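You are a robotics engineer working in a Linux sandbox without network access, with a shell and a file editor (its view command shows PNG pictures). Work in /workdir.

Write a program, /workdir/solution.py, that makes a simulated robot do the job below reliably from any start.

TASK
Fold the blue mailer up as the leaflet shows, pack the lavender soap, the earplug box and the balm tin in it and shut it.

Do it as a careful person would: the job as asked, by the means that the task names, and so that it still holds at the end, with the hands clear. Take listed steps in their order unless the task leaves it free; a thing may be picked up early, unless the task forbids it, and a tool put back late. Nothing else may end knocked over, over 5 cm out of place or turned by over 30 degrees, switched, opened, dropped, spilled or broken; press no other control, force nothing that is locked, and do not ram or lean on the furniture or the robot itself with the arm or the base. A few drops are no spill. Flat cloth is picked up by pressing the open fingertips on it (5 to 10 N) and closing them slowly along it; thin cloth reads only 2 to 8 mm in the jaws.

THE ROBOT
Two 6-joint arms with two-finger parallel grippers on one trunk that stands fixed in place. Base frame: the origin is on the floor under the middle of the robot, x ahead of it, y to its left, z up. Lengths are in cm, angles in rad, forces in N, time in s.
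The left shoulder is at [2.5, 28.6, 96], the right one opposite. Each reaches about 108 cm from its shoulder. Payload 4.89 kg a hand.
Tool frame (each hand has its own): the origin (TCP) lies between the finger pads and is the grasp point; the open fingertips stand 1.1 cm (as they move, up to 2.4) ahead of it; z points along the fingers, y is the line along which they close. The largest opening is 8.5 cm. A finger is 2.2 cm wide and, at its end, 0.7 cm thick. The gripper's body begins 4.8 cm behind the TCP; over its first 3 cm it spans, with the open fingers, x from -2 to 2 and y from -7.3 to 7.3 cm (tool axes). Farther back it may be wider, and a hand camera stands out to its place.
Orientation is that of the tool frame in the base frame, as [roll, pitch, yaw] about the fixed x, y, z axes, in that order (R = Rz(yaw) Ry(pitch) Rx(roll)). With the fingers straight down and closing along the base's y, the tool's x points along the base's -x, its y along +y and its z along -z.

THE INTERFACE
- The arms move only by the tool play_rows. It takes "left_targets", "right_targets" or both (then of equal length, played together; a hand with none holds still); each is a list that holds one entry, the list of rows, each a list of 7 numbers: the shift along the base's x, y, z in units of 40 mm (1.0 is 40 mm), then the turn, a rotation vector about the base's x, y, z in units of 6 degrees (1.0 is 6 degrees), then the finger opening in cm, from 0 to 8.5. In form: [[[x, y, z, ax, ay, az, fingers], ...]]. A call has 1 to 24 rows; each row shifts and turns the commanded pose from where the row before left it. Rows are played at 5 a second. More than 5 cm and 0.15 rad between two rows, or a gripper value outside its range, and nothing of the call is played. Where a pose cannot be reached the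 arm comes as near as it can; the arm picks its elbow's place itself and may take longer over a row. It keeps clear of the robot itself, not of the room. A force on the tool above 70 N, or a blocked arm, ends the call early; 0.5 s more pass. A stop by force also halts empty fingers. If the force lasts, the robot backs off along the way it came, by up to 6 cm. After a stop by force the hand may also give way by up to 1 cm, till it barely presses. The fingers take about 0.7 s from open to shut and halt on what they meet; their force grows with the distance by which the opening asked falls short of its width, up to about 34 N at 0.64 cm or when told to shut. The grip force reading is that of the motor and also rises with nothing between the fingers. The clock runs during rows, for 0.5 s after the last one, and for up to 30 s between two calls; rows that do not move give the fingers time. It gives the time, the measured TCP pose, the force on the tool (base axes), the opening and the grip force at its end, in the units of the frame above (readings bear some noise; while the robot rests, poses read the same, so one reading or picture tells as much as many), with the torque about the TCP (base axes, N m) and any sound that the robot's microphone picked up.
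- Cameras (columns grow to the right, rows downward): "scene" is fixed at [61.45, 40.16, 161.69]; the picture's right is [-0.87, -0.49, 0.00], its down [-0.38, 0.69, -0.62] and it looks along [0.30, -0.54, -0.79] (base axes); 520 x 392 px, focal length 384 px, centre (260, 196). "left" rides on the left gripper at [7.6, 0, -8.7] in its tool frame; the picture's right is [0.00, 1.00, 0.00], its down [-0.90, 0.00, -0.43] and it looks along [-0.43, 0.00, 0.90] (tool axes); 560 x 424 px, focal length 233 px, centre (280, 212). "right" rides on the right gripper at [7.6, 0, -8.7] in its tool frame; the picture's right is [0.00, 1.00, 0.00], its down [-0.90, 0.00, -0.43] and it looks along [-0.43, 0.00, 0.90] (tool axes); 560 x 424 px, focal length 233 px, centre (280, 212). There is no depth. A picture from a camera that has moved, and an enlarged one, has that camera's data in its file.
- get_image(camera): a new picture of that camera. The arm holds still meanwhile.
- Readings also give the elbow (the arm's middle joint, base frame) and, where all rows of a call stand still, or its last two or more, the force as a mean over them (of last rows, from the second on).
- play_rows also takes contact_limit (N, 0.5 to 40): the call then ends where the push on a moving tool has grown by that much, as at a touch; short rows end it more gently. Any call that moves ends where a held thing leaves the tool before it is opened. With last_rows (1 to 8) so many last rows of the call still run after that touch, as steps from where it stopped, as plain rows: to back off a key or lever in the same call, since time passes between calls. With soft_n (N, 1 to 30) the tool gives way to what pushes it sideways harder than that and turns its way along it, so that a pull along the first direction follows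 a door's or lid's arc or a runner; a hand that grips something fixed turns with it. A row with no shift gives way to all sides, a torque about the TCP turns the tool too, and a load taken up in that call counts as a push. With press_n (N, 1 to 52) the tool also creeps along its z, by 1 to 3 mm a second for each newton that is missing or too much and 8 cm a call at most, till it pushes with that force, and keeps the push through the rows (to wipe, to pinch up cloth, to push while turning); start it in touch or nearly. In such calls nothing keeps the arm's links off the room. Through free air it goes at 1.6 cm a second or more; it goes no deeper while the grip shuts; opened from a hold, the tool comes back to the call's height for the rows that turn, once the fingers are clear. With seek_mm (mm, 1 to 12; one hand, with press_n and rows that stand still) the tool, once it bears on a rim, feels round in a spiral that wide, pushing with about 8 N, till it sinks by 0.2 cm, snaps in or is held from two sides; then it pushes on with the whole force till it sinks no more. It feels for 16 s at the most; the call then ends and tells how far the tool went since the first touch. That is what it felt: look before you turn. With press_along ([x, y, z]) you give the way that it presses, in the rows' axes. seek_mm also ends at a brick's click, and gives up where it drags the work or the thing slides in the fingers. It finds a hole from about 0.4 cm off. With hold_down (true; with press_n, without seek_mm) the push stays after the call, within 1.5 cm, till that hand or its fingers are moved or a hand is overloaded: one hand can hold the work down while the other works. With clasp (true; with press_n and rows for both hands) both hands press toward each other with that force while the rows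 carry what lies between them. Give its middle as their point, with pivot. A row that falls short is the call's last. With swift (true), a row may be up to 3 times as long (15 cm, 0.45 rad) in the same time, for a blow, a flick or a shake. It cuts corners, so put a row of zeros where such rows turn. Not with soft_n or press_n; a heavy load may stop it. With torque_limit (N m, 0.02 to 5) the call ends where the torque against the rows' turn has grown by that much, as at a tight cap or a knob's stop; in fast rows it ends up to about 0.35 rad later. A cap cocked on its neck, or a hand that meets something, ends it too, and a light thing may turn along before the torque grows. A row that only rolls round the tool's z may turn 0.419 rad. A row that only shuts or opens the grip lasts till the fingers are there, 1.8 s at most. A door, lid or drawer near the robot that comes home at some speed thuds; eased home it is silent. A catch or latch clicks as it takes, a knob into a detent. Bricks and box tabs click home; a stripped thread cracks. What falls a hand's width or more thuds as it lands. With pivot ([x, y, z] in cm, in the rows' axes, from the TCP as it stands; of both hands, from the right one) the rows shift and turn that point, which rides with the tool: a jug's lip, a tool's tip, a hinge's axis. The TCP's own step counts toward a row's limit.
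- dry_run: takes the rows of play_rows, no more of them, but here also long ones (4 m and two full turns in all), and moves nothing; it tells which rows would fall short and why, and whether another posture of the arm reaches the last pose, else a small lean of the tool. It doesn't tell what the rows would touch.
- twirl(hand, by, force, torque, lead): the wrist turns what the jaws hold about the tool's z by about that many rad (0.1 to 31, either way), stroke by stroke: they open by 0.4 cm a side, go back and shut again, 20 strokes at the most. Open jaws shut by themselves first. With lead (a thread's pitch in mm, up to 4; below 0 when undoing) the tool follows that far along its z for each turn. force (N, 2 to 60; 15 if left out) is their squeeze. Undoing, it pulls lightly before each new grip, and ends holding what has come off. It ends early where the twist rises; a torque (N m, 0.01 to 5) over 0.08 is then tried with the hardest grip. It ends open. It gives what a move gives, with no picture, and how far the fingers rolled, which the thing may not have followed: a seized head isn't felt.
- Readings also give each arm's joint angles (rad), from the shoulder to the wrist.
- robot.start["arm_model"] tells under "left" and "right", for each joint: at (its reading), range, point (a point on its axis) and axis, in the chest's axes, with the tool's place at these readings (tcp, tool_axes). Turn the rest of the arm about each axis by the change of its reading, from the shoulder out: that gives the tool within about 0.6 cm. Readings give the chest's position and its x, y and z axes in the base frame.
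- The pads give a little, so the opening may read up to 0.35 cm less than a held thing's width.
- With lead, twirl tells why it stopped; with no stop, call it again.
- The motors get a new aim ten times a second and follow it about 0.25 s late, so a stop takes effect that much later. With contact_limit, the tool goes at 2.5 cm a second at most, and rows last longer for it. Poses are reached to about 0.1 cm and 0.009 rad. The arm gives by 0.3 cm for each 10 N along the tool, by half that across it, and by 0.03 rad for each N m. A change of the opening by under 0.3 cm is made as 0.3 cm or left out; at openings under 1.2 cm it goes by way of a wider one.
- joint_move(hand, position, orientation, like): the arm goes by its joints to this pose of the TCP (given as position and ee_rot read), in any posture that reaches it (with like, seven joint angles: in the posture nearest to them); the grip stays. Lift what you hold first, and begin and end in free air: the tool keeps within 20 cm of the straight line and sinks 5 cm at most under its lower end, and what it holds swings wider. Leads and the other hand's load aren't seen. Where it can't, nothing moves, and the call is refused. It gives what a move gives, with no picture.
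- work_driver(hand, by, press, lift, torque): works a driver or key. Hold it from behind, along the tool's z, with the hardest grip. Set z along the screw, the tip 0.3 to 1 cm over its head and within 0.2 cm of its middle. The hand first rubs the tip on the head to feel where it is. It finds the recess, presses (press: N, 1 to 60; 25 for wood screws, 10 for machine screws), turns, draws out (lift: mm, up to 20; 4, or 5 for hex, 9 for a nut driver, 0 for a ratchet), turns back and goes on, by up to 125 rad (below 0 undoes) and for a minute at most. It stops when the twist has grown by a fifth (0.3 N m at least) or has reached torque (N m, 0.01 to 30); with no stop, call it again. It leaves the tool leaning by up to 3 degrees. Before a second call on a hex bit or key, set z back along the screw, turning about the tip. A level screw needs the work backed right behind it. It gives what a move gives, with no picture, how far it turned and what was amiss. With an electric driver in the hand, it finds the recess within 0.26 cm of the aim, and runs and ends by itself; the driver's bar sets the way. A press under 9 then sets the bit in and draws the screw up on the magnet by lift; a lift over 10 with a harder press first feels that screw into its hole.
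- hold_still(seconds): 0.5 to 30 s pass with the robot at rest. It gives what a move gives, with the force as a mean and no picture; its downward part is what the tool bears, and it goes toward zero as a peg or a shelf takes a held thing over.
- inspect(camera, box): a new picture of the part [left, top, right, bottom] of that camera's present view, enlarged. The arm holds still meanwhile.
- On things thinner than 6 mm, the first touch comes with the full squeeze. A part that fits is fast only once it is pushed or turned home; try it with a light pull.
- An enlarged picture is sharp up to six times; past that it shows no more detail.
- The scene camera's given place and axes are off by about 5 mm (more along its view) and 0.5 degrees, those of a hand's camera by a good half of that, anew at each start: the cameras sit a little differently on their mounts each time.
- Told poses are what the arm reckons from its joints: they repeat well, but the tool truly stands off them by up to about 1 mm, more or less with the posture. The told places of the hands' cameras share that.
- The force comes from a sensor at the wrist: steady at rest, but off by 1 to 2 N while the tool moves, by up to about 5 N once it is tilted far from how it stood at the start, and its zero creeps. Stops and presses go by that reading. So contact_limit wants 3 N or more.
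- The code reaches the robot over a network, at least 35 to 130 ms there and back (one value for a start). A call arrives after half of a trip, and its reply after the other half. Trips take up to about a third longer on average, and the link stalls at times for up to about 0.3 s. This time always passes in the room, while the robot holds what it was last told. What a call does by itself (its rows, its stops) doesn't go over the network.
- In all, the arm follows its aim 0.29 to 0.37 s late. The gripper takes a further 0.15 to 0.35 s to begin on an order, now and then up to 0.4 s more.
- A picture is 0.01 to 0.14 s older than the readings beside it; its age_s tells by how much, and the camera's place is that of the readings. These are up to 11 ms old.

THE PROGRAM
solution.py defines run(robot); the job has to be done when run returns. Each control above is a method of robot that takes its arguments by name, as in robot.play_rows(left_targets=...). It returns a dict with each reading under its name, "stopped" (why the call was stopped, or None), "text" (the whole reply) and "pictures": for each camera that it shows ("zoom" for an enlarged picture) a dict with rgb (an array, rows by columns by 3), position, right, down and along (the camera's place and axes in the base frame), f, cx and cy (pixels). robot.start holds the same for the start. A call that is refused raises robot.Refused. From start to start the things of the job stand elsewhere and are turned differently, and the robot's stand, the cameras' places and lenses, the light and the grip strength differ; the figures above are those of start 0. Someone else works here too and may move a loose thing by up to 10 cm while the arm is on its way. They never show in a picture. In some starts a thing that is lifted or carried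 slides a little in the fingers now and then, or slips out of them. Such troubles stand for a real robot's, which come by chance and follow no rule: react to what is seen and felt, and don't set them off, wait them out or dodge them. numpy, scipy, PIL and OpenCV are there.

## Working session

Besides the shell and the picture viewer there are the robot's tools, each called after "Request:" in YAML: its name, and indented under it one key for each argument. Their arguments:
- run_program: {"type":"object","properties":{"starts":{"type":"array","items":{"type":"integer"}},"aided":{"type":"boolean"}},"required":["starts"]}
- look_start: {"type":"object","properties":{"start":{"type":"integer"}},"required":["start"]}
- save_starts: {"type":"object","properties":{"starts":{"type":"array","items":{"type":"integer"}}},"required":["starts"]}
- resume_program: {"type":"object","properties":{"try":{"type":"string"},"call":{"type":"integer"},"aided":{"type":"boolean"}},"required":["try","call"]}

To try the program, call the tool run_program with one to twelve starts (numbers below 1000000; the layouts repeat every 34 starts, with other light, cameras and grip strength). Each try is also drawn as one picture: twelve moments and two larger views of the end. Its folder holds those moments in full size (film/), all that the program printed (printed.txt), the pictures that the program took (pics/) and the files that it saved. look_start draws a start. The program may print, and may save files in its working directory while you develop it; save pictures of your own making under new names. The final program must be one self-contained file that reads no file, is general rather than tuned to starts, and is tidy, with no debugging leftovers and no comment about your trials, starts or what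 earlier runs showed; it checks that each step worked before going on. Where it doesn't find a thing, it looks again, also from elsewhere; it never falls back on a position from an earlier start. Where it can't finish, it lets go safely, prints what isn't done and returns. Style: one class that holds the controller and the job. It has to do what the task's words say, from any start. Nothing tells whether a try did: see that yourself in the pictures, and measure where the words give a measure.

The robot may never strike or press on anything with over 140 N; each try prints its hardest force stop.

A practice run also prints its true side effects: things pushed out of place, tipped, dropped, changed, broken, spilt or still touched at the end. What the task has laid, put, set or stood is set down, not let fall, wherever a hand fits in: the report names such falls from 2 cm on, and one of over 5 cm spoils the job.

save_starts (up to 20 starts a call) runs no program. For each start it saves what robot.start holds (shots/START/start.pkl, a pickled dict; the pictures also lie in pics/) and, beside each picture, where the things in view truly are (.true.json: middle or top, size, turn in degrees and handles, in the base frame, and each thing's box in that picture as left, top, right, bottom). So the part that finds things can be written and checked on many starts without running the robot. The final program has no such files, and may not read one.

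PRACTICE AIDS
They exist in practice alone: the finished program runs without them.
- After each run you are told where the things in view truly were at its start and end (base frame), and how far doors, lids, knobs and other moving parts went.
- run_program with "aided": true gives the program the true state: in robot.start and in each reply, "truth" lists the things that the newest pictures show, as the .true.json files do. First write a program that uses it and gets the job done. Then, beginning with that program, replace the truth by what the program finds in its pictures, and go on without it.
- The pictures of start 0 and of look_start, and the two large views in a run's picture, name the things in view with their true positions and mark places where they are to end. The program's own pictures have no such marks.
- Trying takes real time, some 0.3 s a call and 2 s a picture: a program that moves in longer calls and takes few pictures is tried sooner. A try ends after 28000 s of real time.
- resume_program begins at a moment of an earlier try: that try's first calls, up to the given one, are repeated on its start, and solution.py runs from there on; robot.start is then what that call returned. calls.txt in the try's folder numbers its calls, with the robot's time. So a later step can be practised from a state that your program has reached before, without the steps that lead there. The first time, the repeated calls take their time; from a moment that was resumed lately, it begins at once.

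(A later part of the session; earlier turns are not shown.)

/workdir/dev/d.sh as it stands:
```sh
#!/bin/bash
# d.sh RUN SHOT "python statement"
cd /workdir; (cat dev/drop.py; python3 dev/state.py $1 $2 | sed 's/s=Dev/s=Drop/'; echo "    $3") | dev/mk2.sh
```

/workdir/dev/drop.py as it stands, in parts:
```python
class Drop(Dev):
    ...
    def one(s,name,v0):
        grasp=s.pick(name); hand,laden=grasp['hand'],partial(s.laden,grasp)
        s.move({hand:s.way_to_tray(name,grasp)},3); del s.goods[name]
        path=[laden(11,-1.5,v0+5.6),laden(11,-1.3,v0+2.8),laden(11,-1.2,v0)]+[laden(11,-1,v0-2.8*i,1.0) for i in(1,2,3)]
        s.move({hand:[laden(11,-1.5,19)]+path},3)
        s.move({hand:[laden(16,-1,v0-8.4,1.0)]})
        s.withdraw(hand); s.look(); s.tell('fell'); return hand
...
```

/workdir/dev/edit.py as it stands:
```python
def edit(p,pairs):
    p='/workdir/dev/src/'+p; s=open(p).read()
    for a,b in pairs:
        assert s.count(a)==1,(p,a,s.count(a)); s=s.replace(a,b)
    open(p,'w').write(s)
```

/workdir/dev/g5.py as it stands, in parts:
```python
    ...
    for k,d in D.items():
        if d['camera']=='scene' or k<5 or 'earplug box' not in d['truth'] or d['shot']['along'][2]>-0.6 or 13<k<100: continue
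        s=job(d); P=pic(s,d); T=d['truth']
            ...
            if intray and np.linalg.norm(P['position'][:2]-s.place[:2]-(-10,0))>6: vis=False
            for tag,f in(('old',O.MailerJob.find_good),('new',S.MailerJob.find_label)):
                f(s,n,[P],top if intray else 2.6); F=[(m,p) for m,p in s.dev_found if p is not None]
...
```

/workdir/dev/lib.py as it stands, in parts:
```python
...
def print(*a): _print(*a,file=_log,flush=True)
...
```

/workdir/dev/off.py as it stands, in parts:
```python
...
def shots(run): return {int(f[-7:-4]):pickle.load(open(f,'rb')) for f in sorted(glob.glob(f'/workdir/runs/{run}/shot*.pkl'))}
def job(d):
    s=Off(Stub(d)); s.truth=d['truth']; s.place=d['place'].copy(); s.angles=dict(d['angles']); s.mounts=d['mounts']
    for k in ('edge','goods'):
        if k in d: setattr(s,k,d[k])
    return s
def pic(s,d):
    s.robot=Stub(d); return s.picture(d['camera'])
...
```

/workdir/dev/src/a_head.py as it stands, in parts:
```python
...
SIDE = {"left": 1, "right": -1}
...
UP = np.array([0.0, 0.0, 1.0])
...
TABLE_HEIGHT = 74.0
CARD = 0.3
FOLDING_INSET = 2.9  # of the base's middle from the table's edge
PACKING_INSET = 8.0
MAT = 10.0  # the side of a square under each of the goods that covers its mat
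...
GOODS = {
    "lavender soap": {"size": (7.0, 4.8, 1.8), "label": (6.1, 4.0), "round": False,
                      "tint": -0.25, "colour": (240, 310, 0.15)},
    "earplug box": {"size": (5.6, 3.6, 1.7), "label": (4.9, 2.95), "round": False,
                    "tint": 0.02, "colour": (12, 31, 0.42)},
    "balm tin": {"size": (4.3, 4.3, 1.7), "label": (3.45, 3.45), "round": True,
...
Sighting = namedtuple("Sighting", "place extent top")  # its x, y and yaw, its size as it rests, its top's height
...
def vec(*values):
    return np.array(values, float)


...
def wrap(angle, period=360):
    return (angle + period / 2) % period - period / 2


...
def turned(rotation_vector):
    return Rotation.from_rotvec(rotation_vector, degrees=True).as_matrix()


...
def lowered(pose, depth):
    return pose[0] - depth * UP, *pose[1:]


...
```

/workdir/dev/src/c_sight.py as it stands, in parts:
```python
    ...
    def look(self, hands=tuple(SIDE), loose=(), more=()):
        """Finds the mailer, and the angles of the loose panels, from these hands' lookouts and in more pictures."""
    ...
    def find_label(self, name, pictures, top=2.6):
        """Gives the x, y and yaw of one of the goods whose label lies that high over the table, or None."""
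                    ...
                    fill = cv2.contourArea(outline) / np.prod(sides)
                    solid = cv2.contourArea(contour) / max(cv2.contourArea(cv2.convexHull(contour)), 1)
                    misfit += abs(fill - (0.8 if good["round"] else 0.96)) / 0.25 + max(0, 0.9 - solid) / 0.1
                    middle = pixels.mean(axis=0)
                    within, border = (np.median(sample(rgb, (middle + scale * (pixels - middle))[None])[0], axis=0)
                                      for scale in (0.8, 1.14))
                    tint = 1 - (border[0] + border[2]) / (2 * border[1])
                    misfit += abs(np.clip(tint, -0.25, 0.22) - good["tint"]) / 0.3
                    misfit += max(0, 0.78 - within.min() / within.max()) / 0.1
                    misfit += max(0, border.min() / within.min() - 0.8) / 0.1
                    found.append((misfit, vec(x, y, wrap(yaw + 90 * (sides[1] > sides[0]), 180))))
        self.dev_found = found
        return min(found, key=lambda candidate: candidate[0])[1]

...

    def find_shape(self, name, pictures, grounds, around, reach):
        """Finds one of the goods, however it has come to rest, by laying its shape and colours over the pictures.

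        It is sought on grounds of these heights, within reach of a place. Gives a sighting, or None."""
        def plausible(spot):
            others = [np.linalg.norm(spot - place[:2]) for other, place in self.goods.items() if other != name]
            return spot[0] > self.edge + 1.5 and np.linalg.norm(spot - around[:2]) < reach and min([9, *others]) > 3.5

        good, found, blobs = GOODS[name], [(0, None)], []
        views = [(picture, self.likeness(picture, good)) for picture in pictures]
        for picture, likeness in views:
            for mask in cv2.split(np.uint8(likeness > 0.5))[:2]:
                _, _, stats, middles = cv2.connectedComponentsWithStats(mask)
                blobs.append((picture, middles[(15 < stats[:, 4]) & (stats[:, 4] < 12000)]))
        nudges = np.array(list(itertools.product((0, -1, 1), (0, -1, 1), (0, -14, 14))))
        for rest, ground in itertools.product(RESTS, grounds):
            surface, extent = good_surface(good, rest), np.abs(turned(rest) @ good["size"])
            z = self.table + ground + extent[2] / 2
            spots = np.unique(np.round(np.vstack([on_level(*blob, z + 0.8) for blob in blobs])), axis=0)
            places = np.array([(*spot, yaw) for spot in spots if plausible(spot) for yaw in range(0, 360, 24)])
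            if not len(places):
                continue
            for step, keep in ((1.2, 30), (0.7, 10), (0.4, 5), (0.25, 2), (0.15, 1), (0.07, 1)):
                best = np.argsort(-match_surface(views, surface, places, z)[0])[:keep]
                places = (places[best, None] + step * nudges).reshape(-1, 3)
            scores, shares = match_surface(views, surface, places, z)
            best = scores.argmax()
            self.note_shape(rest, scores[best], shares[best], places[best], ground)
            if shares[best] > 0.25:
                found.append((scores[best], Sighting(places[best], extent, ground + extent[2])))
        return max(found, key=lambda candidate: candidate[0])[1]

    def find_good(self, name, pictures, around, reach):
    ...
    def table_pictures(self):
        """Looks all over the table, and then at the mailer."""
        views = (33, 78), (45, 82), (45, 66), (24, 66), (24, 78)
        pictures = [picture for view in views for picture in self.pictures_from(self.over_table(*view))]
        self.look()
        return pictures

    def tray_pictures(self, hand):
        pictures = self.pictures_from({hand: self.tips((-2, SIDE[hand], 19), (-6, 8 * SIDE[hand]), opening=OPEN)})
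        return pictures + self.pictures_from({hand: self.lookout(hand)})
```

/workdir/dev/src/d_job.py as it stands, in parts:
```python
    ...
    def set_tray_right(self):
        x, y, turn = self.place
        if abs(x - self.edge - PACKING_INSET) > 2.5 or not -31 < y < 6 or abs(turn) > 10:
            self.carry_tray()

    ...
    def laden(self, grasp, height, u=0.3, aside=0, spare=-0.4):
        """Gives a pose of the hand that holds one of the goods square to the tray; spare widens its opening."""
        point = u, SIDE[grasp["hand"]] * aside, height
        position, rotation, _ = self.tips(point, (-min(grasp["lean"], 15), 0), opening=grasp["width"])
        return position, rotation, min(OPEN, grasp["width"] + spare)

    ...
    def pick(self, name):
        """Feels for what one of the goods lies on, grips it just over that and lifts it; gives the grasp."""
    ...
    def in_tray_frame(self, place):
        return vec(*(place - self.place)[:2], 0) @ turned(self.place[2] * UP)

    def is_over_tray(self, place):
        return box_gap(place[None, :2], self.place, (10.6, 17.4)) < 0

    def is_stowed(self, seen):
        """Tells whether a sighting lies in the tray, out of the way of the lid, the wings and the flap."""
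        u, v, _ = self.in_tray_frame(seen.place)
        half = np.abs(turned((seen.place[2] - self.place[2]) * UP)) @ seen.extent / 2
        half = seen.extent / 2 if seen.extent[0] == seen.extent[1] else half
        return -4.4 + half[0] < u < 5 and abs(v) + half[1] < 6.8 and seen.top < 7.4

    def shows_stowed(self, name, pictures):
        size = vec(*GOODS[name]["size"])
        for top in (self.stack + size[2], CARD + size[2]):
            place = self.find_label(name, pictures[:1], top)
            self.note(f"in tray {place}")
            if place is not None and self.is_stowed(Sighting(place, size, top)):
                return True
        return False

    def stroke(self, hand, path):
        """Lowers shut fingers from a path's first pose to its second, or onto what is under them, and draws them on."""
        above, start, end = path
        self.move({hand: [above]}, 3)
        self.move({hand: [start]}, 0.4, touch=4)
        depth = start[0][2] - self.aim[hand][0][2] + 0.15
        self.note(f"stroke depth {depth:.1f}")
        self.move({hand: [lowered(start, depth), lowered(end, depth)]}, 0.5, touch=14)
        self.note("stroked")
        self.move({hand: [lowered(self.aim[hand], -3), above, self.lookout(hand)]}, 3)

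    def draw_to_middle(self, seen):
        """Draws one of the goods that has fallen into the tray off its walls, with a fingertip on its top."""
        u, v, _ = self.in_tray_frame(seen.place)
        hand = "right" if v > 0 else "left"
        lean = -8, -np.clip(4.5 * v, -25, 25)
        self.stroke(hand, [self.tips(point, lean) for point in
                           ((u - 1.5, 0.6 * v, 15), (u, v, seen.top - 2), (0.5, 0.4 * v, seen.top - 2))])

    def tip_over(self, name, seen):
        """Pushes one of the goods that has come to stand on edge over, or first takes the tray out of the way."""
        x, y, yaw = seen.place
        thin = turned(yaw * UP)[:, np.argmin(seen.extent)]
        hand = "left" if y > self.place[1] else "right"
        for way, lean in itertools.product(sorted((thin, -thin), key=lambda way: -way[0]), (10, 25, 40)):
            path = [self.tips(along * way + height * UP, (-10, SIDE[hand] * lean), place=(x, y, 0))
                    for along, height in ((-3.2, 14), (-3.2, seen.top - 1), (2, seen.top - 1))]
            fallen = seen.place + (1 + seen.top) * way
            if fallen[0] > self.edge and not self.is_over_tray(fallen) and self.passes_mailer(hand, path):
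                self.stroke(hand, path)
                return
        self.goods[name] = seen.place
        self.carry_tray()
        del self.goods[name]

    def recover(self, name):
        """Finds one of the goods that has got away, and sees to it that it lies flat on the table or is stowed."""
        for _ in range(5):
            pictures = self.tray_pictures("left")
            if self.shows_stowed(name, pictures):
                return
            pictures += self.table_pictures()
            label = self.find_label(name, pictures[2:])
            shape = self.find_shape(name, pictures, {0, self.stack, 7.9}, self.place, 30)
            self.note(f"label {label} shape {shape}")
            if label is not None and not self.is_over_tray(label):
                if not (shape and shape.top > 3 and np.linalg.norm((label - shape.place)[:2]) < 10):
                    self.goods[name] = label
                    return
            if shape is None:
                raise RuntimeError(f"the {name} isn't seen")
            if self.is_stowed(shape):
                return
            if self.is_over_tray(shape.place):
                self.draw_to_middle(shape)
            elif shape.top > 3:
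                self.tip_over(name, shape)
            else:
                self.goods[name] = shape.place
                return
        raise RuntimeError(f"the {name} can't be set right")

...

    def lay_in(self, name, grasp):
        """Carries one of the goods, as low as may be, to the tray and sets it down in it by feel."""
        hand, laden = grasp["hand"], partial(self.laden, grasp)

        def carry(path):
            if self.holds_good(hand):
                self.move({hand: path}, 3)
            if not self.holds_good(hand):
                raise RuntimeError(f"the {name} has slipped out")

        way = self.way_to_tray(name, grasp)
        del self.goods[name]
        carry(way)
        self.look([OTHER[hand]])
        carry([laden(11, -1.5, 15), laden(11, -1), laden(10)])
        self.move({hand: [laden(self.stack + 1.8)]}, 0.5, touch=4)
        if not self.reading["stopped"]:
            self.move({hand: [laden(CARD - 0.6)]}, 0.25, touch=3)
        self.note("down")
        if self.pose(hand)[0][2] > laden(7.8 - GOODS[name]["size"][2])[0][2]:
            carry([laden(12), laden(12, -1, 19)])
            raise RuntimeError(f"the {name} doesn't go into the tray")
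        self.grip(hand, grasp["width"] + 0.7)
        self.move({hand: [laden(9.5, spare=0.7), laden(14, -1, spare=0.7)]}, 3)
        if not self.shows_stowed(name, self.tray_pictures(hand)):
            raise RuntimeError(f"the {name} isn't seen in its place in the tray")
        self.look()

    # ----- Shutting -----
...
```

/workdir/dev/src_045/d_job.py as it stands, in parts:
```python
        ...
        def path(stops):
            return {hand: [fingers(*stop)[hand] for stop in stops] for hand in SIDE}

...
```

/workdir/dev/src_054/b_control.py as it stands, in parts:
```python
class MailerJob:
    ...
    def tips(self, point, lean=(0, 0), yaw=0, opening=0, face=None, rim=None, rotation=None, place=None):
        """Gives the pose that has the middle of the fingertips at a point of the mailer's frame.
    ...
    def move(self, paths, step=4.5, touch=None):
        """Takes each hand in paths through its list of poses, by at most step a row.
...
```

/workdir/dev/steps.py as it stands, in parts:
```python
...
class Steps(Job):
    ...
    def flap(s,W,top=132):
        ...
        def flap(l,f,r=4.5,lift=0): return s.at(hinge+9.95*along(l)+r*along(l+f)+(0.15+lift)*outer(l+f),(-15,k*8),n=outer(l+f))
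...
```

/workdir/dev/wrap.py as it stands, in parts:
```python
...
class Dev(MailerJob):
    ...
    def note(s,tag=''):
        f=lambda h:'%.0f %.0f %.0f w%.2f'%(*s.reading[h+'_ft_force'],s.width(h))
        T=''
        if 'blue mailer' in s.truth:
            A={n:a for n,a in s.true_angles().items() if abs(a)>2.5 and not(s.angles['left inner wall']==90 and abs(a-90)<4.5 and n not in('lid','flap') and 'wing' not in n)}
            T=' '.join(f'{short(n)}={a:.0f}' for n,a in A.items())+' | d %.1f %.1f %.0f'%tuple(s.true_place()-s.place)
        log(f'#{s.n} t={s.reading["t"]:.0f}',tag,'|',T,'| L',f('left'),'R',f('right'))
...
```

```bash
cd /workdir; python3 - <<'EOF'
import sys; sys.path.insert(0,'dev')
from edit import edit
edit('c_sight.py',[
('''                    misfit += max(0, 0.78 - within.min() / within.max()) / 0.1
''','''                    hue = cv2.cvtColor(border[None, None], cv2.COLOR_RGB2HSV)[0, 0, 0]
                    misfit += max(0, abs(wrap(hue - np.mean(good["colour"][:2]))) - 60) / 60
                    misfit += max(0, 0.78 - within.min() / within.max()) / 0.1
'''),
('''    def find_shape(self, name, pictures, grounds, around, reach):
        """Finds one of the goods, however it has come to rest, by laying its shape and colours over the pictures.

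        It is sought on grounds of these heights, within reach of a place. Gives a sighting, or None."""
        def plausible(spot):
            others = [np.linalg.norm(spot - place[:2]) for other, place in self.goods.items() if other != name]
            return spot[0] > self.edge + 1.5 and np.linalg.norm(spot - around[:2]) < reach and min([9, *others]) > 3.5

        good, found, blobs = GOODS[name], [(0, None)], []
''','''    def find_shape(self, name, pictures, grounds, around, reach, taken=()):
        """Finds one of the goods, however it has come to rest, by laying its shape and colours over the pictures.

        It is sought on grounds of these heights, within reach of a place, and neither where the other goods
        lie nor at the places taken. Gives a sighting, or None."""
        def plausible(spot):
            return (spot[0] > self.edge + 1.5 and np.linalg.norm(spot - around[:2]) < reach
                    and all(np.linalg.norm(spot - place[:2]) > 3 for place in taken))

        good, found, blobs = GOODS[name], [(0, 0, None)], []
        taken = [*taken, *(place for other, place in self.goods.items() if other != name)]
'''),
('''            if not len(places):
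                continue
            for step''','''            if not len(places) or ground + extent[2] > 10:
                continue
            for step'''),
('''            if shares[best] > 0.25:
                found.append((scores[best], Sighting(places[best], extent, ground + extent[2])))
        return max(found, key=lambda candidate: candidate[0])[1]
''','''            if plausible(places[best, :2]):
                found.append((scores[best], shares[best], Sighting(places[best], extent, ground + extent[2])))
        _, share, sighting = max(found, key=lambda candidate: candidate[0])
        return sighting if share > 0.15 else None
'''),
])
s=open('dev/src/d_job.py').read()
a=s.index('    def shows_stowed('); b=s.index('    def stroke(')
s=s[:a]+'''    def label_in_tray(self, name, picture, grounds):
        """Gives a sighting of one of the goods that lies label up in the tray, at one of these heights, or None."""
        size = vec(*GOODS[name]["size"])
        for ground in grounds:
            place = self.find_label(name, [picture], ground + size[2])
            self.note(f"in tray {place}")
            if place is not None and self.is_over_tray(place):
                return Sighting(place, size, ground + size[2])
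        return None

'''+s[b:]
a=s.index('    def recover('); b=s.index('    def lay_in(')
s=s[:a]+'''    def track_down(self, name, pictures):
        """Looks all over the table for one of the goods that has fallen; the pictures show the tray from above."""
        others = [self.label_in_tray(other, pictures[0], [self.stack - GOODS[other]["size"][2]])
                  for other in GOODS if other != name]
        table = self.table_pictures()
        shape = self.find_shape(name, pictures + table, {0, self.stack, WALL_HEIGHT}, self.place, 30,
                                [seen.place for seen in others if seen])
        label = self.find_label(name, table)
        self.note(f"label {label} shape {shape}")
        if label is not None and not self.is_over_tray(label):
            if not (shape and shape.top > 3 and np.linalg.norm((label - shape.place)[:2]) < 10):
                return Sighting(label, vec(*GOODS[name]["size"]), 0)
        if shape is None:
            raise RuntimeError(f"the {name} isn't seen")
        return shape

    def see_to(self, name, hand):
        """Looks where one of the goods has got to, and sees to it that it is stowed or lies flat on the table."""
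        for _ in range(5):
            pictures = self.tray_pictures(hand)
            self.look()
            seen = self.label_in_tray(name, pictures[0], (self.stack, CARD))
            if not (seen and self.is_stowed(seen)):
                seen = self.track_down(name, pictures)
            if self.is_stowed(seen):
                return
            if self.is_over_tray(seen.place):
                self.draw_to_middle(seen)
            elif seen.top > 3:
                self.tip_over(name, seen)
            else:
                self.goods[name] = seen.place
                return
        raise RuntimeError(f"the {name} can't be set right")

    def pack(self, name):
        """Lays one of the goods in the middle of the tray, on those before it: the hand fits in nowhere else."""
        self.set_tray_right()
        if name not in self.goods:
            self.see_to(name, "left")
        if name in self.goods:
            self.lay_in(name, self.pick(name))
        self.stack += GOODS[name]["size"][2]

'''+s[b:]
open('dev/src/d_job.py','w').write(s)
edit('d_job.py',[('''        if not self.shows_stowed(name, self.tray_pictures(hand)):
            raise RuntimeError(f"the {name} isn't seen in its place in the tray")
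        self.look()
''','''        self.see_to(name, hand)
        if name in self.goods:
            raise RuntimeError(f"the {name} isn't in the tray")
''')])
edit('a_head.py',[('CARD = 0.3\n','CARD = 0.3\nWALL_HEIGHT = 7.9\n')])
EOF
echo 'def run(robot): Dev(robot).go()' | dev/mk2.sh
sed -i "s/for tag,f in(('old',O.MailerJob.find_good),('new',S.MailerJob.find_label)):/for tag,f in(('new',S.MailerJob.find_label),):/; s/^print(\[(x\[0\],x\[1\],x\[2\],round(x\[5\],2),round(o.*//; s/or 13<k<100: continue/or 13<k<100 or (k>13 and d['shot']['along'][2]>-0.88): continue/" dev/g5.py
cat > dev/g9.py <<'EOF'
import sys,time; sys.path.insert(0,'/workdir/dev')
from off import *
D=shots('060_start232')
for a,b,n in((52,72,'lavender soap'),(457,477,'balm tin'),(484,504,'balm tin'),(303,323,'balm tin'),(169,189,'lavender soap')):
    ks=[k for k in D if a<=k<=b and D[k]['camera']!='scene']; s=job(D[ks[-1]]); s.stack=D[ks[-1]]['stack']; P=[pic(job(D[k]),D[k]) for k in ks]
    s.table_pictures=lambda:P[2:12]
    r=s.track_down(n,P[:2]); print(a,n,r,s.is_stowed(r),s.said,s.find_label(n,P[2:12]))
EOF
(timeout 500 python3 dev/g5.py 041 042 045 049 050 > /tmp/a.txt 2>&1 & python3 dev/g9.py; wait); cat /tmp/a.txt | sed 's/np.float64//g'
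```

```text
52 lavender soap Sighting(place=array([ 62.93,  14.  , 189.98]), extent=array([7. , 4.8, 1.8]), top=np.float64(2.099999999999999)) False dn g0.3 sc0.357 sh0.87 uv -1.8 17.9 y190 ; dn g0.0 sc0.356 sh0.87 uv -1.8 17.9 y189 ; side g0.0 sc0.180 sh0.75 uv -1.7 17.8 y189 None
457 balm tin Sighting(place=array([65.9,  4. , 48. ]), extent=array([4.3, 4.3, 1.7]), top=np.float64(5.499999999999999)) True dn g3.8 sc0.090 sh0.23 uv 1.0 -0.1 y48 ; end g3.8 sc0.024 sh0.24 uv 1.5 0.0 y319 ; side g3.8 sc0.024 sh0.24 uv 1.5 0.0 y50 None
484 balm tin Sighting(place=array([65.85,  4.15, 67.18]), extent=array([4.3, 4.3, 1.7]), top=np.float64(5.499999999999999)) True dn g3.8 sc0.085 sh0.21 uv 1.0 0.0 y67 ; end g3.8 sc0.025 sh0.25 uv 1.2 0.3 y24 ; side g3.8 sc0.025 sh0.24 uv 1.2 0.3 y113 None
303 balm tin Sighting(place=array([ 62.53, -16.  , 273.8 ]), extent=array([1.7, 4.3, 4.3]), top=np.float64(4.3)) False end g0.0 sc0.056 sh0.53 uv -2.2 -12.1 y274 ; side g0.0 sc0.056 sh0.53 uv -2.2 -12.1 y4 ; end g3.8 sc0.010 sh0.11 uv -0.6 0.8 y167 None
169 lavender soap Sighting(place=array([65.08, -4.2 , -1.12]), extent=array([7. , 4.8, 1.8]), top=np.float64(2.099999999999999)) True dn g0.3 sc0.448 sh0.96 uv 0.3 -0.3 y-1 ; dn g0.0 sc0.427 sh0.96 uv 0.4 -0.4 y179 ; side g0.0 sc0.276 sh0.91 uv 0.1 -0.5 y15 [64.9  -3.84 -0.52]
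new lavender soap  26 good [0.3  0.41 0.57 0.81] bad [2.03 2.06 2.07 2.08 2.08]
new earplug box  26 good [0.18 0.27 0.32 0.36] bad [1.29 1.33 1.33 1.52 1.53]
new balm tin  26 good [0.32 0.52 0.55 0.55] bad [2.12 3.54 3.9  4.18 4.22]
new balm tin tray 9 good [9. 9. 9. 9.] bad [7.31 8.05 8.22 9.   9.  ]
[]
```

```bash
cd /workdir; python3 - <<'EOF'
import sys; sys.path.insert(0,'dev')
from edit import edit
edit('d_job.py',[('''return Sighting(label, vec(*GOODS[name]["size"]), 0)''','''return Sighting(label, vec(*GOODS[name]["size"]), GOODS[name]["size"][2])''')])
EOF
sed -i "s/ or (k>13 and d\['shot'\]\['along'\]\[2\]>-0.88)/ or (k>13 and d['shot']['position'][2]>106)/" dev/g5.py; grep -n "s.drops" runs/05[5-7]*/solution.py | grep -v def; dev/d.sh 053_start232 154 "s.trial((9.5,9.5,9))"; (timeout 570 python3 dev/g5.py 041 042 045 049 050 > /tmp/a.txt 2>&1 &) ; sleep 5
```

```text
runs/055_start232/solution.py:1479:    s.look(); s.drops((12,11,10))
runs/057_start236/solution.py:1503:    s.look(); s.drops((9.5,8.5,9))
```

Request:
resume_program:
  try: "053_start232"
  call: 154
  aided: true

```text
start 232: the program ran to its end; ended at 900 s after 356 calls; force stops 0; side effects: none; picture: runs/061_start232/film.png
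truly, at the start (base frame, cm): blue mailer middle [75.6, -5.3, 74.1], turned -118.0 degrees; lavender soap middle [74.4, 30.2, 75.8], turned -108.0 degrees; blue mailer inside top [76.0, -5.5, 74.3], turned -118.0 degrees; earplug box middle [82.7, 27.5, 75.7], turned -108.0 degrees; balm tin middle [80.6, -36.1, 75.7], turned -40.0 degrees; blue mailer right inner wall middle [66.1, -23.4, 74.1], turned to 0.0 degrees (shut 90.0, open 0.0); blue mailer right wall top middle [68.0, -19.8, 74.1], turned to 0.0 degrees (shut 90.0, open 0.0); small cork mat middle [80.6, -36.1, 74.4], turned 50.0 degrees; blue mailer right outer wall middle [70.0, -16.1, 74.1], turned to -0.0 degrees (shut 90.0, open 0.0); blue mailer right back ear middle [78.7, -18.5, 74.1], turned to -0.0 degrees (shut 90.0, open 0.0); blue mailer right lid wing middle [86.7, -22.4, 74.1], turned to 0.0 degrees (shut 90.0, open 0.0); blue mailer right front ear middle [63.0, -10.3, 74.1], turned to -0.0 degrees (shut 90.0, open 0.0); blue mailer back wall middle [83.6, -9.5, 74.1], turned to -0.0 degrees (shut 90.0, open 0.0); blue mailer left front ear middle [72.6, 7.9, 74.1], turned to -0.0 degrees (shut 90.0, open 0.0); long cork mat middle [78.4, 28.9, 74.4], turned -18.0 degrees; blue mailer lid middle [91.5, -13.6, 74.1], turned to -0.0 degrees (shut 90.0, open 0.0)
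truly, at the end (base frame, cm): blue mailer middle [67.5, -3.4, 74.1], turned -89.0 degrees; lavender soap middle [66.0, 1.3, 76.7], turned -179.0 degrees; blue mailer inside top [67.9, -3.4, 74.3], turned -89.0 degrees; earplug box middle [82.7, 27.5, 75.7], turned -108.0 degrees; balm tin middle [80.6, -36.1, 75.7], turned -40.0 degrees; blue mailer left lid wing middle [72.6, 6.7, 86.7], turned to 0.0 degrees (shut 90.0, open 0.0); blue mailer right lid wing middle [72.8, -13.4, 86.7], turned to 0.0 degrees (shut 90.0, open 0.0); blue mailer right wall top middle [67.6, -11.4, 81.8], turned to 93.1 degrees (shut 90.0, open 0.0); blue mailer left wall top middle [67.4, 4.6, 81.8], turned to 91.3 degrees (shut 90.0, open 0.0); long cork mat middle [78.4, 28.9, 74.4], turned -18.0 degrees; blue mailer right outer wall middle [67.6, -11.8, 78.0], turned to 89.7 degrees (shut 90.0, open 0.0); blue mailer tuck flap middle [72.6, -3.4, 95.3], turned to 1.0 degrees (shut 90.0, open 0.0); blue mailer left outer wall middle [67.4, 4.9, 78.0], turned to 89.7 degrees (shut 90.0, open 0.0); blue mailer right front ear middle [64.7, -11.5, 77.9], turned to 89.8 degrees (shut 90.0, open 0.0); blue mailer right inner wall middle [67.6, -11.1, 78.1], turned to 86.4 degrees (shut 90.0, open 0.0); small cork mat middle [80.6, -36.1, 74.4], turned 50.0 degrees
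truly, parts that move: blue mailer right inner wall turns from 90 (shut) to 0 (open) degrees: 0 at the start, 0 to 86.4 on the way, 86.4 at the end; blue mailer right wall top turns from 90 (shut) to 0 (open) degrees: 0 at the start, 0 to 93.1 on the way, 93.1 at the end; blue mailer right outer wall turns from 90 (shut) to 0 (open) degrees: -0 at the start, -0 to 89.7 on the way, 89.7 at the end; blue mailer right back ear turns from 90 (shut) to 0 (open) degrees: -0 at the start, -0 to 89.7 on the way, 89.6 at the end; blue mailer right lid wing turns from 90 (shut) to 0 (open) degrees: 0 at the start, 0 to 0 on the way, 0 at the end; blue mailer right front ear turns from 90 (shut) to 0 (open) degrees: -0 at the start, -0 to 89.8 on the way, 89.8 at the end; blue mailer back wall turns from 90 (shut) to 0 (open) degrees: -0 at the start, -0 to 89.5 on the way, 89.5 at the end; blue mailer left front ear turns from 90 (shut) to 0 (open) degrees: -0 at the start, -0 to 90 on the way, 90 at the end
Couldn't pack the lavender soap: the lavender soap can't be set right.
Couldn't pack the lavender soap: the lavender soap can't be set right.
Couldn't pack the lavender soap: the left hand is held up.
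Couldn't pack the lavender soap: the left hand is held up.
```

```bash
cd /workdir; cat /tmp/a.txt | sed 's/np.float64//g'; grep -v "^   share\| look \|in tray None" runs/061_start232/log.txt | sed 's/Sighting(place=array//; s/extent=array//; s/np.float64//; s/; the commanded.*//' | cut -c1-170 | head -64
```

```text
new lavender soap  91 good [0.26 0.44 1.03 2.32] bad [1.31 1.59 1.76 1.89 1.97]
new lavender soap tray 24 good [0.14 0.21 0.45 0.65] bad [1.74 1.79 1.79 1.81 1.82]
new earplug box  135 good [0.25 0.45 0.64 9.  ] bad [1.29 1.33 1.33 1.52 1.53]
new earplug box tray 22 good [0.23 0.31 0.32 0.32] bad [2.19 2.8  3.01 3.08 3.45]
new balm tin  75 good [0.27 0.44 0.53 0.55] bad [1.36 1.58 1.76 2.12 2.19]
new balm tin tray 33 good [0.27 9.   9.   9.  ] bad [3.62 4.56 4.85 4.89 5.09]
[]
#6 t=360 lavender soap seen [74.32 30.18 72.27] |  | d -0.0 -0.1 0 | L -0 0 0 w7.25 R 0 1 1 w0.00
#8 t=361 lavender soap seen [74.36 30.27 72.07] |  | d -0.0 -0.1 0 | L -0 0 1 w7.25 R 0 1 1 w0.00
   #10 stopped in row 9 (left hand): touch
#10 t=365 ground 1.08 |  | d -0.0 -0.1 0 | L -0 0 2 w7.25 R -0 1 1 w0.00
#12 t=367 gripped |  | d -0.0 -0.1 0 | L -0 0 0 w4.80 R 0 1 1 w0.00
fell lavender soap u -1.4 v 4.8 z 0.3..5.1 yaw -180.0 tilt 90
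== pack ('lavender soap',) #22
#29 t=394 in tray [85.39 30.36 72.18] |  | d 0.0 -0.1 -0 | L -2 -0 -1 w0.00 R -0 1 1 w0.00
#29 t=394 in tray [ 83.03 -39.38 -23.43] |  | d 0.0 -0.1 -0 | L -2 -0 -1 w0.00 R -0 1 1 w0.00
   shape lavender soap side g0.3 sc0.149 sh0.74 uv -1.5 4.7 y359 ; side g0.0 sc0.129 sh0.67 uv -1.5 4.8 y1 ; end g0.3 sc0.104 sh0.64 uv -0.4 4.6 y269
#47 t=409 label None shape ([ 63.23,   0.73, 359.1 ]), ([7. , 1.8, 4.8]), top=(5.1)) |  | d 0.0 -0.1 -0 | L -1 0 -1 w0.00 R 0 0 1 w0.00
   #50 stopped in row 3 (right hand): touch
#50 t=426 stroke depth -2.1 |  | d 0.0 -0.0 -0 | L -2 0 -1 w0.00 R -0 0 1 w0.00
#51 t=428 stroked |  | d 0.2 -0.0 -0 | L -2 0 -1 w0.00 R -1 1 -0 w0.00
after lavender soap u -1.4 v 4.8 z 0.3..5.1 yaw -180.0 tilt 90
#60 t=442 in tray [85.37 30.34 71.82] |  | d 0.0 -0.1 -0 | L -1 0 -0 w0.00 R 0 1 1 w0.00
#60 t=442 in tray [ 83.03 -39.4  -23.81] |  | d 0.0 -0.1 -0 | L -1 0 -0 w0.00 R 0 1 1 w0.00
   shape lavender soap side g0.3 sc0.152 sh0.73 uv -1.4 4.8 y-0 ; side g0.0 sc0.130 sh0.67 uv -1.4 4.8 y-3 ; end g0.0 sc0.106 sh0.64 uv -0.3 4.5 y267
#78 t=456 label None shape ([63.43,  0.87, -0.42]), ([7. , 1.8, 4.8]), top=(5.1)) |  | d 0.0 -0.1 -0 | L -2 0 -1 w0.00 R 0 1 1 w0.00
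   #81 stopped in row 4 (right hand): touch
#81 t=474 stroke depth -2.2 |  | d 0.0 -0.1 -0 | L -1 1 -0 w0.00 R -0 1 1 w0.00
#82 t=476 stroked |  | d 0.3 -0.1 -0 | L -2 1 -0 w0.00 R -1 0 -0 w0.00
after lavender soap u -1.5 v 4.8 z 0.3..5.1 yaw -180.0 tilt 90
#91 t=489 in tray [85.35 30.31 72.7 ] |  | d 0.0 -0.1 -0 | L -2 0 -1 w0.00 R -0 1 1 w0.00
   shape lavender soap side g0.3 sc0.154 sh0.73 uv -1.4 4.8 y0 ; side g0.0 sc0.134 sh0.67 uv -1.4 4.8 y360 ; end g0.0 sc0.108 sh0.65 uv -0.4 4.5 y268
#109 t=504 label None shape ([63.77,  0.87,  0.  ]), ([7. , 1.8, 4.8]), top=(5.1)) |  | d 0.0 -0.1 -0 | L -1 0 -0 w0.00 R 0 0 1 w0.00
   #112 stopped in row 4 (right hand): touch
#112 t=522 stroke depth -2.1 |  | d 0.0 -0.1 -0 | L -1 1 -1 w0.00 R -0 0 1 w0.00
#113 t=524 stroked |  | d 0.3 -0.0 -0 | L -1 1 -0 w0.00 R -1 0 -0 w0.00
after lavender soap u -1.4 v 4.8 z 0.3..5.1 yaw -179.0 tilt 90
#122 t=537 in tray [85.33 30.35 72.51] |  | d -0.0 -0.1 -0 | L -2 -0 -1 w0.00 R -0 0 1 w0.00
   shape lavender soap side g0.3 sc0.159 sh0.73 uv -1.4 4.8 y1 ; side g0.0 sc0.135 sh0.67 uv -1.4 4.7 y-2 ; end g0.0 sc0.108 sh0.65 uv -0.3 4.5 y268
#140 t=552 label None shape ([64.1 ,  0.97,  0.98]), ([7. , 1.8, 4.8]), top=(5.1)) |  | d -0.0 -0.1 -0 | L -1 0 -1 w0.00 R -0 0 1 w0.00
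   #143 stopped in row 3 (right hand): touch
#143 t=570 stroke depth -2.1 |  | d 0.1 -0.1 -0 | L -1 0 -1 w0.00 R -0 -0 0 w0.00
#144 t=572 stroked |  | d 0.3 -0.1 -0 | L -1 0 -1 w0.00 R -1 0 -0 w0.00
after lavender soap u -1.4 v 4.8 z 0.3..5.1 yaw -179.0 tilt 90
#153 t=585 in tray [85.29 30.33 72.77] |  | d -0.0 -0.2 -0 | L -2 1 -1 w0.00 R -0 0 0 w0.00
#153 t=585 in tray [ 82.88 -39.33 -83.85] |  | d -0.0 -0.2 -0 | L -2 1 -1 w0.00 R -0 0 0 w0.00
   shape lavender soap side g0.3 sc0.156 sh0.71 uv -1.4 4.8 y362 ; side g0.0 sc0.136 sh0.66 uv -1.4 4.7 y1 ; end g0.0 sc0.105 sh0.64 uv -0.3 4.7 y264
#171 t=599 label None shape ([ 64.37,   1.07, 361.62]), ([7. , 1.8, 4.8]), top=(5.1)) |  | d 0.0 -0.1 -0 | L -1 0 -1 w0.00 R 0 -0 1 w0.00
   #174 stopped in row 4 (right hand): touch
#174 t=617 stroke depth -2.2 |  | d 0.1 -0.0 -0 | L -1 0 -1 w0.00 R -0 -0 1 w0.00
#175 t=619 stroked |  | d 0.4 0.1 1 | L -1 1 -0 w0.00 R -0 0 -0 w0.00
after lavender soap u -1.3 v 4.8 z 0.3..5.1 yaw -179.0 tilt 90
#177 t=624 TROUBLE the lavender soap can't be set right |  | d 0.4 0.1 1 | L -1 0 -0 w0.00 R -0 0 0 w0.00
#187 t=633 in tray [85.28 30.31 72.23] |  | d -0.0 -0.0 1 | L -2 0 -1 w0.00 R -0 0 1 w0.00
   shape lavender soap side g0.3 sc0.159 sh0.72 uv -1.4 4.8 y0 ; side g0.0 sc0.135 sh0.66 uv -1.4 4.7 y-4 ; end g0.0 sc0.109 sh0.65 uv -0.4 4.5 y269
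#205 t=648 label None shape ([64.82,  1.12,  0.  ]), ([7. , 1.8, 4.8]), top=(5.1)) |  | d -0.0 -0.1 1 | L -1 0 -0 w0.00 R -0 0 1 w0.00
   #208 stopped in row 4 (right hand): touch
#208 t=666 stroke depth -2.1 |  | d 0.1 -0.1 1 | L -1 1 -1 w0.00 R -0 0 1 w0.00
#209 t=668 stroked |  | d 0.3 -0.1 1 | L -1 0 -1 w0.00 R -1 0 0 w0.00
after lavender soap u -1.4 v 4.8 z 0.3..5.1 yaw -179.0 tilt 90
#218 t=681 in tray [85.23 30.34 72.66] |  | d 0.1 -0.1 1 | L -2 0 -1 w0.00 R -0 -0 1 w0.00
#218 t=681 in tray [ 82.82 -39.35 -83.35] |  | d 0.1 -0.1 1 | L -2 0 -1 w0.00 R -0 -0 1 w0.00
   shape lavender soap side g0.3 sc0.157 sh0.72 uv -1.5 4.8 y3 ; side g0.0 sc0.135 sh0.66 uv -1.4 4.8 y1 ; end g0.0 sc0.106 sh0.64 uv -0.3 4.4 y264
#236 t=696 label None shape ([64.93,  1.2 ,  2.58]), ([7. , 1.8, 4.8]), top=(5.1)) |  | d 0.1 -0.1 1 | L -1 1 -0 w0.00 R -0 -0 1 w0.00
   #239 stopped in row 3 (right hand): touch
#239 t=713 stroke depth -2.2 |  | d 0.1 -0.1 1 | L -1 0 -1 w0.00 R -0 -0 1 w0.00
#240 t=716 stroked |  | d 0.2 -0.1 1 | L -1 0 -0 w0.00 R -1 0 -0 w0.00
after lavender soap u -1.3 v 4.8 z 0.3..5.1 yaw -179.0 tilt 90
#249 t=728 in tray [85.22 30.35 72.06] |  | d -0.0 -0.2 1 | L -1 0 -1 w0.00 R -0 -0 1 w0.00
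#249 t=728 in tray [ 82.91 -39.37  22.82] |  | d -0.0 -0.2 1 | L -1 0 -1 w0.00 R -0 -0 1 w0.00
   shape lavender soap side g0.3 sc0.159 sh0.72 uv -1.4 4.8 y-1 ; side g0.0 sc0.135 sh0.67 uv -1.3 5.0 y-0 ; end g0.0 sc0.107 sh0.63 uv -0.3 4.4 y268
```

View /workdir/runs/061_start232/film.png

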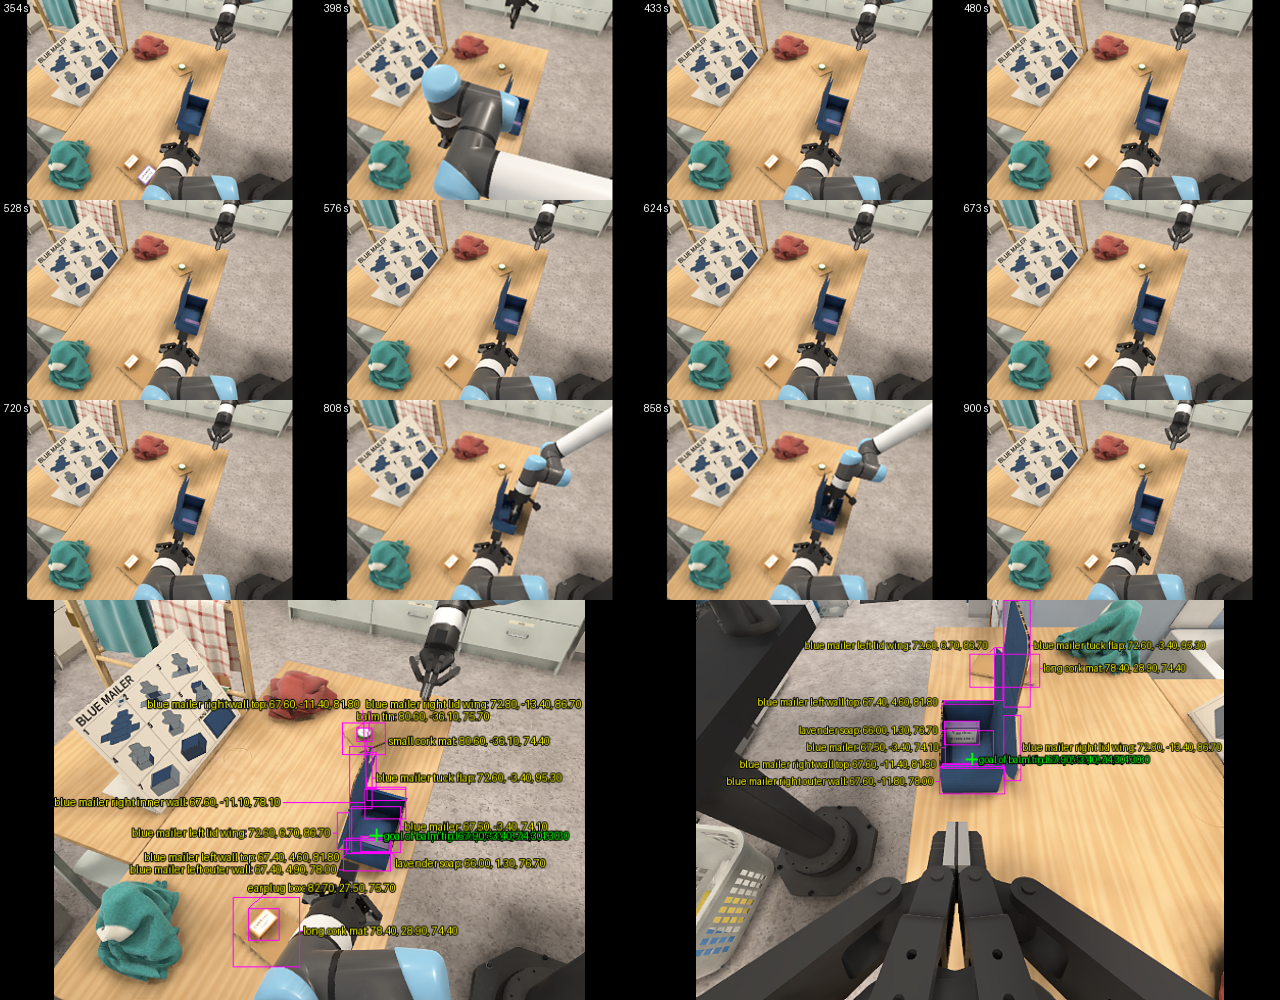

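```bash
cd /workdir; python3 - <<'EOF'
import sys; sys.path.insert(0,'dev')
from edit import edit
s=open('dev/src/d_job.py').read()
a=s.index('    def is_stowed('); b=s.index('    def label_in_tray(')
s=s[:a]+'''    def is_stowed(self, seen):
        """Tells whether a sighting lies flat in the tray, out of the way of the lid, the wings and the flap."""
        u, v, _ = self.in_tray_frame(seen.place)
        is_round = seen.extent[0] == seen.extent[1]
        half = np.abs(turned((0 if is_round else seen.place[2] - self.place[2]) * UP)) @ seen.extent / 2
        return -4.4 + half[0] < u < 5 and abs(v) + half[1] < 6.8 and half[2] < 1 and seen.top < 7.4

'''+s[b:]
a=s.index('    def draw_to_middle('); b=s.index('    def tip_over(')
s=s[:a]+'''    def draw_to_middle(self, seen):
        """Draws one of the goods that has fallen into the tray off its walls, with a fingertip on its top."""
        u, v, _ = self.in_tray_frame(seen.place)
        hand = "right" if v > 0 else "left"
        start = vec(np.clip(u, -2, 2), np.clip(v - SIDE[hand], -6.7, 6.7), seen.top - 2)
        way = vec(0, 4 * SIDE[hand], -0.3) if seen.extent[2] > 3 or abs(v) > 3 else vec(0.5 - u, 0, 0)
        lean = -8, -np.clip(3.5 * start[1], -23, 23)
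        self.stroke(hand, [self.tips(point, lean) for point in ((u - 1.5, 0.6 * v, 15), start, start + way)])

'''+s[b:]
open('dev/src/d_job.py','w').write(s)
edit('d_job.py',[('self.aim[hand][0][2] + 0.15','self.aim[hand][0][2] + 0.4'),
('''        self.move({hand: [lowered(start, depth), lowered(end, depth)]}, 0.5, touch=14)
''','''        self.move({hand: [lowered(start, depth)]})
        self.note("bearing")
        self.move({hand: [lowered(end, depth)]}, 0.5, touch=25)
'''),
('(-3.2, seen.top - 1), (2, seen.top - 1))]','(-3.2, seen.top - 0.6), (2, seen.top - 0.6))]'),
('''        for _ in range(5):
            pictures = self.tray_pictures(hand)''','''        for strokes in range(5):
            pictures = self.tray_pictures(hand)'''),
('''            if self.is_stowed(seen):
                return
            if self.is_over''','''            if self.is_stowed(seen) or (strokes > 2 and self.is_over_tray(seen.place) and seen.top < 7.4):
                return
            if self.is_over'''),
('carry([laden(11, -1.5, 15), laden(11, -1), laden(10)])','carry([laden(11, -1.5, 15), laden(11, -0.3, 11), laden(11, -0.3), laden(10)])'),
])
s=open('dev/drop.py').read()
s=s.replace("path=[laden(11,-1.5,v0+5.6),laden(11,-1.3,v0+2.8),laden(11,-1.2,v0)]+[laden(11,-1,v0-2.8*i,1.0) for i in(1,2,3)]","U=s.U.get(name,-0.3); path=[laden(11,-1.5,v0+5.6),laden(11,U,v0+2.8),laden(11,U,v0)]+[laden(11,U,v0-2.8*i,1.0) for i in(1,2,3)]").replace("    at={}","    at={}; U={}")
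open('dev/drop.py','w').write(s)
EOF
dev/d.sh 053_start232 154 "s.U={'lavender soap':-1.2}; s.trial((9.5,9,9))"
```

```text
(no output)
```

Request:
resume_program:
  try: "053_start232"
  call: 154
  aided: true

```text
start 232: the program ran to its end; ended at 699 s after 261 calls; force stops 2, the hardest at 84 N; side effects: none; picture: runs/062_start232/film.png
truly, at the start (base frame, cm): blue mailer middle [75.6, -5.3, 74.1], turned -118.0 degrees; lavender soap middle [74.4, 30.2, 75.8], turned -108.0 degrees; blue mailer inside top [76.0, -5.5, 74.3], turned -118.0 degrees; earplug box middle [82.7, 27.5, 75.7], turned -108.0 degrees; balm tin middle [80.6, -36.1, 75.7], turned -40.0 degrees; blue mailer right inner wall middle [66.1, -23.4, 74.1], turned to 0.0 degrees (shut 90.0, open 0.0); blue mailer right wall top middle [68.0, -19.8, 74.1], turned to 0.0 degrees (shut 90.0, open 0.0); small cork mat middle [80.6, -36.1, 74.4], turned 50.0 degrees; blue mailer right outer wall middle [70.0, -16.1, 74.1], turned to -0.0 degrees (shut 90.0, open 0.0); blue mailer right back ear middle [78.7, -18.5, 74.1], turned to -0.0 degrees (shut 90.0, open 0.0); blue mailer right lid wing middle [86.7, -22.4, 74.1], turned to 0.0 degrees (shut 90.0, open 0.0); blue mailer right front ear middle [63.0, -10.3, 74.1], turned to -0.0 degrees (shut 90.0, open 0.0); blue mailer back wall middle [83.6, -9.5, 74.1], turned to -0.0 degrees (shut 90.0, open 0.0); blue mailer left front ear middle [72.6, 7.9, 74.1], turned to -0.0 degrees (shut 90.0, open 0.0); long cork mat middle [78.4, 28.9, 74.4], turned -18.0 degrees; blue mailer lid middle [91.5, -13.6, 74.1], turned to -0.0 degrees (shut 90.0, open 0.0)
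truly, at the end (base frame, cm): blue mailer middle [63.1, 6.8, 79.3], turned -11.0 degrees; blue mailer inside top [63.2, 7.0, 78.9], turned -11.0 degrees; earplug box middle [63.5, 8.3, 77.1], turned -101.0 degrees; balm tin middle [80.6, -36.1, 75.7], turned -40.0 degrees; blue mailer front wall middle [63.8, 10.4, 84.6], turned to 89.2 degrees (shut 90.0, open 0.0); blue mailer left wall top middle [56.7, 15.9, 79.6], turned to 92.1 degrees (shut 90.0, open 0.0); blue mailer left inner wall middle [56.4, 12.1, 79.4], turned to 87.4 degrees (shut 90.0, open 0.0); blue mailer left outer wall middle [55.6, 12.2, 79.4], turned to 89.7 degrees (shut 90.0, open 0.0); blue mailer right wall top middle [72.4, 12.9, 79.6], turned to 91.2 degrees (shut 90.0, open 0.0); blue mailer tuck flap middle [67.1, 27.8, 75.1], turned to 1.0 degrees (shut 90.0, open 0.0); blue mailer lid middle [65.5, 19.5, 74.6], turned to 1.8 degrees (shut 90.0, open 0.0); blue mailer left lid wing middle [55.6, 21.2, 74.5], turned to -1.1 degrees (shut 90.0, open 0.0); blue mailer right inner wall middle [71.4, 9.3, 79.4], turned to 88.3 degrees (shut 90.0, open 0.0); blue mailer right outer wall middle [72.1, 9.1, 79.4], turned to 89.6 degrees (shut 90.0, open 0.0); blue mailer back wall middle [63.9, 10.8, 74.2], turned to 89.2 degrees (shut 90.0, open 0.0); blue mailer right lid wing middle [75.4, 17.5, 74.6], turned to -0.0 degrees (shut 90.0, open 0.0)
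truly, parts that move: blue mailer right inner wall turns from 90 (shut) to 0 (open) degrees: 0 at the start, 0 to 88.3 on the way, 88.3 at the end; blue mailer right wall top turns from 90 (shut) to 0 (open) degrees: 0 at the start, 0 to 93.5 on the way, 91.2 at the end; blue mailer right outer wall turns from 90 (shut) to 0 (open) degrees: -0 at the start, -0 to 90.4 on the way, 89.6 at the end; blue mailer right back ear turns from 90 (shut) to 0 (open) degrees: -0 at the start, -0 to 89.7 on the way, 89.6 at the end; blue mailer right lid wing turns from 90 (shut) to 0 (open) degrees: 0 at the start, 0 to 0 on the way, -0 at the end; blue mailer right front ear turns from 90 (shut) to 0 (open) degrees: -0 at the start, -0 to 91.1 on the way, 90 at the end; blue mailer back wall turns from 90 (shut) to 0 (open) degrees: -0 at the start, -0 to 89.7 on the way, 89.2 at the end; blue mailer left front ear turns from 90 (shut) to 0 (open) degrees: -0 at the start, -0 to 90.9 on the way, 89.7 at the end
Couldn't pack the earplug box: a move ended early: stopped in row 3 (left hand): the force on the tool passed its limit at 84 N (the readings are from after the stop); the commanded pose is now the measured one.
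While clearing the hands: a move ended early: stopped in row 6 (right hand): the force on the tool passed its limit at 81 N (the readings are from after the stop); the commanded pose is now the measured one.
While clearing the hands: the mailer isn't seen as it should be.
Couldn't pack the earplug box: the mailer isn't seen as it should be.
While clearing the hands: the mailer isn't seen as it should be.
Couldn't pack the earplug box: the mailer isn't seen as it should be.
While clearing the hands: the mailer isn't seen as it should be.
Couldn't pack the earplug box: the mailer isn't seen as it should be.
While clearing the hands: the mailer isn't seen as it should be.
```

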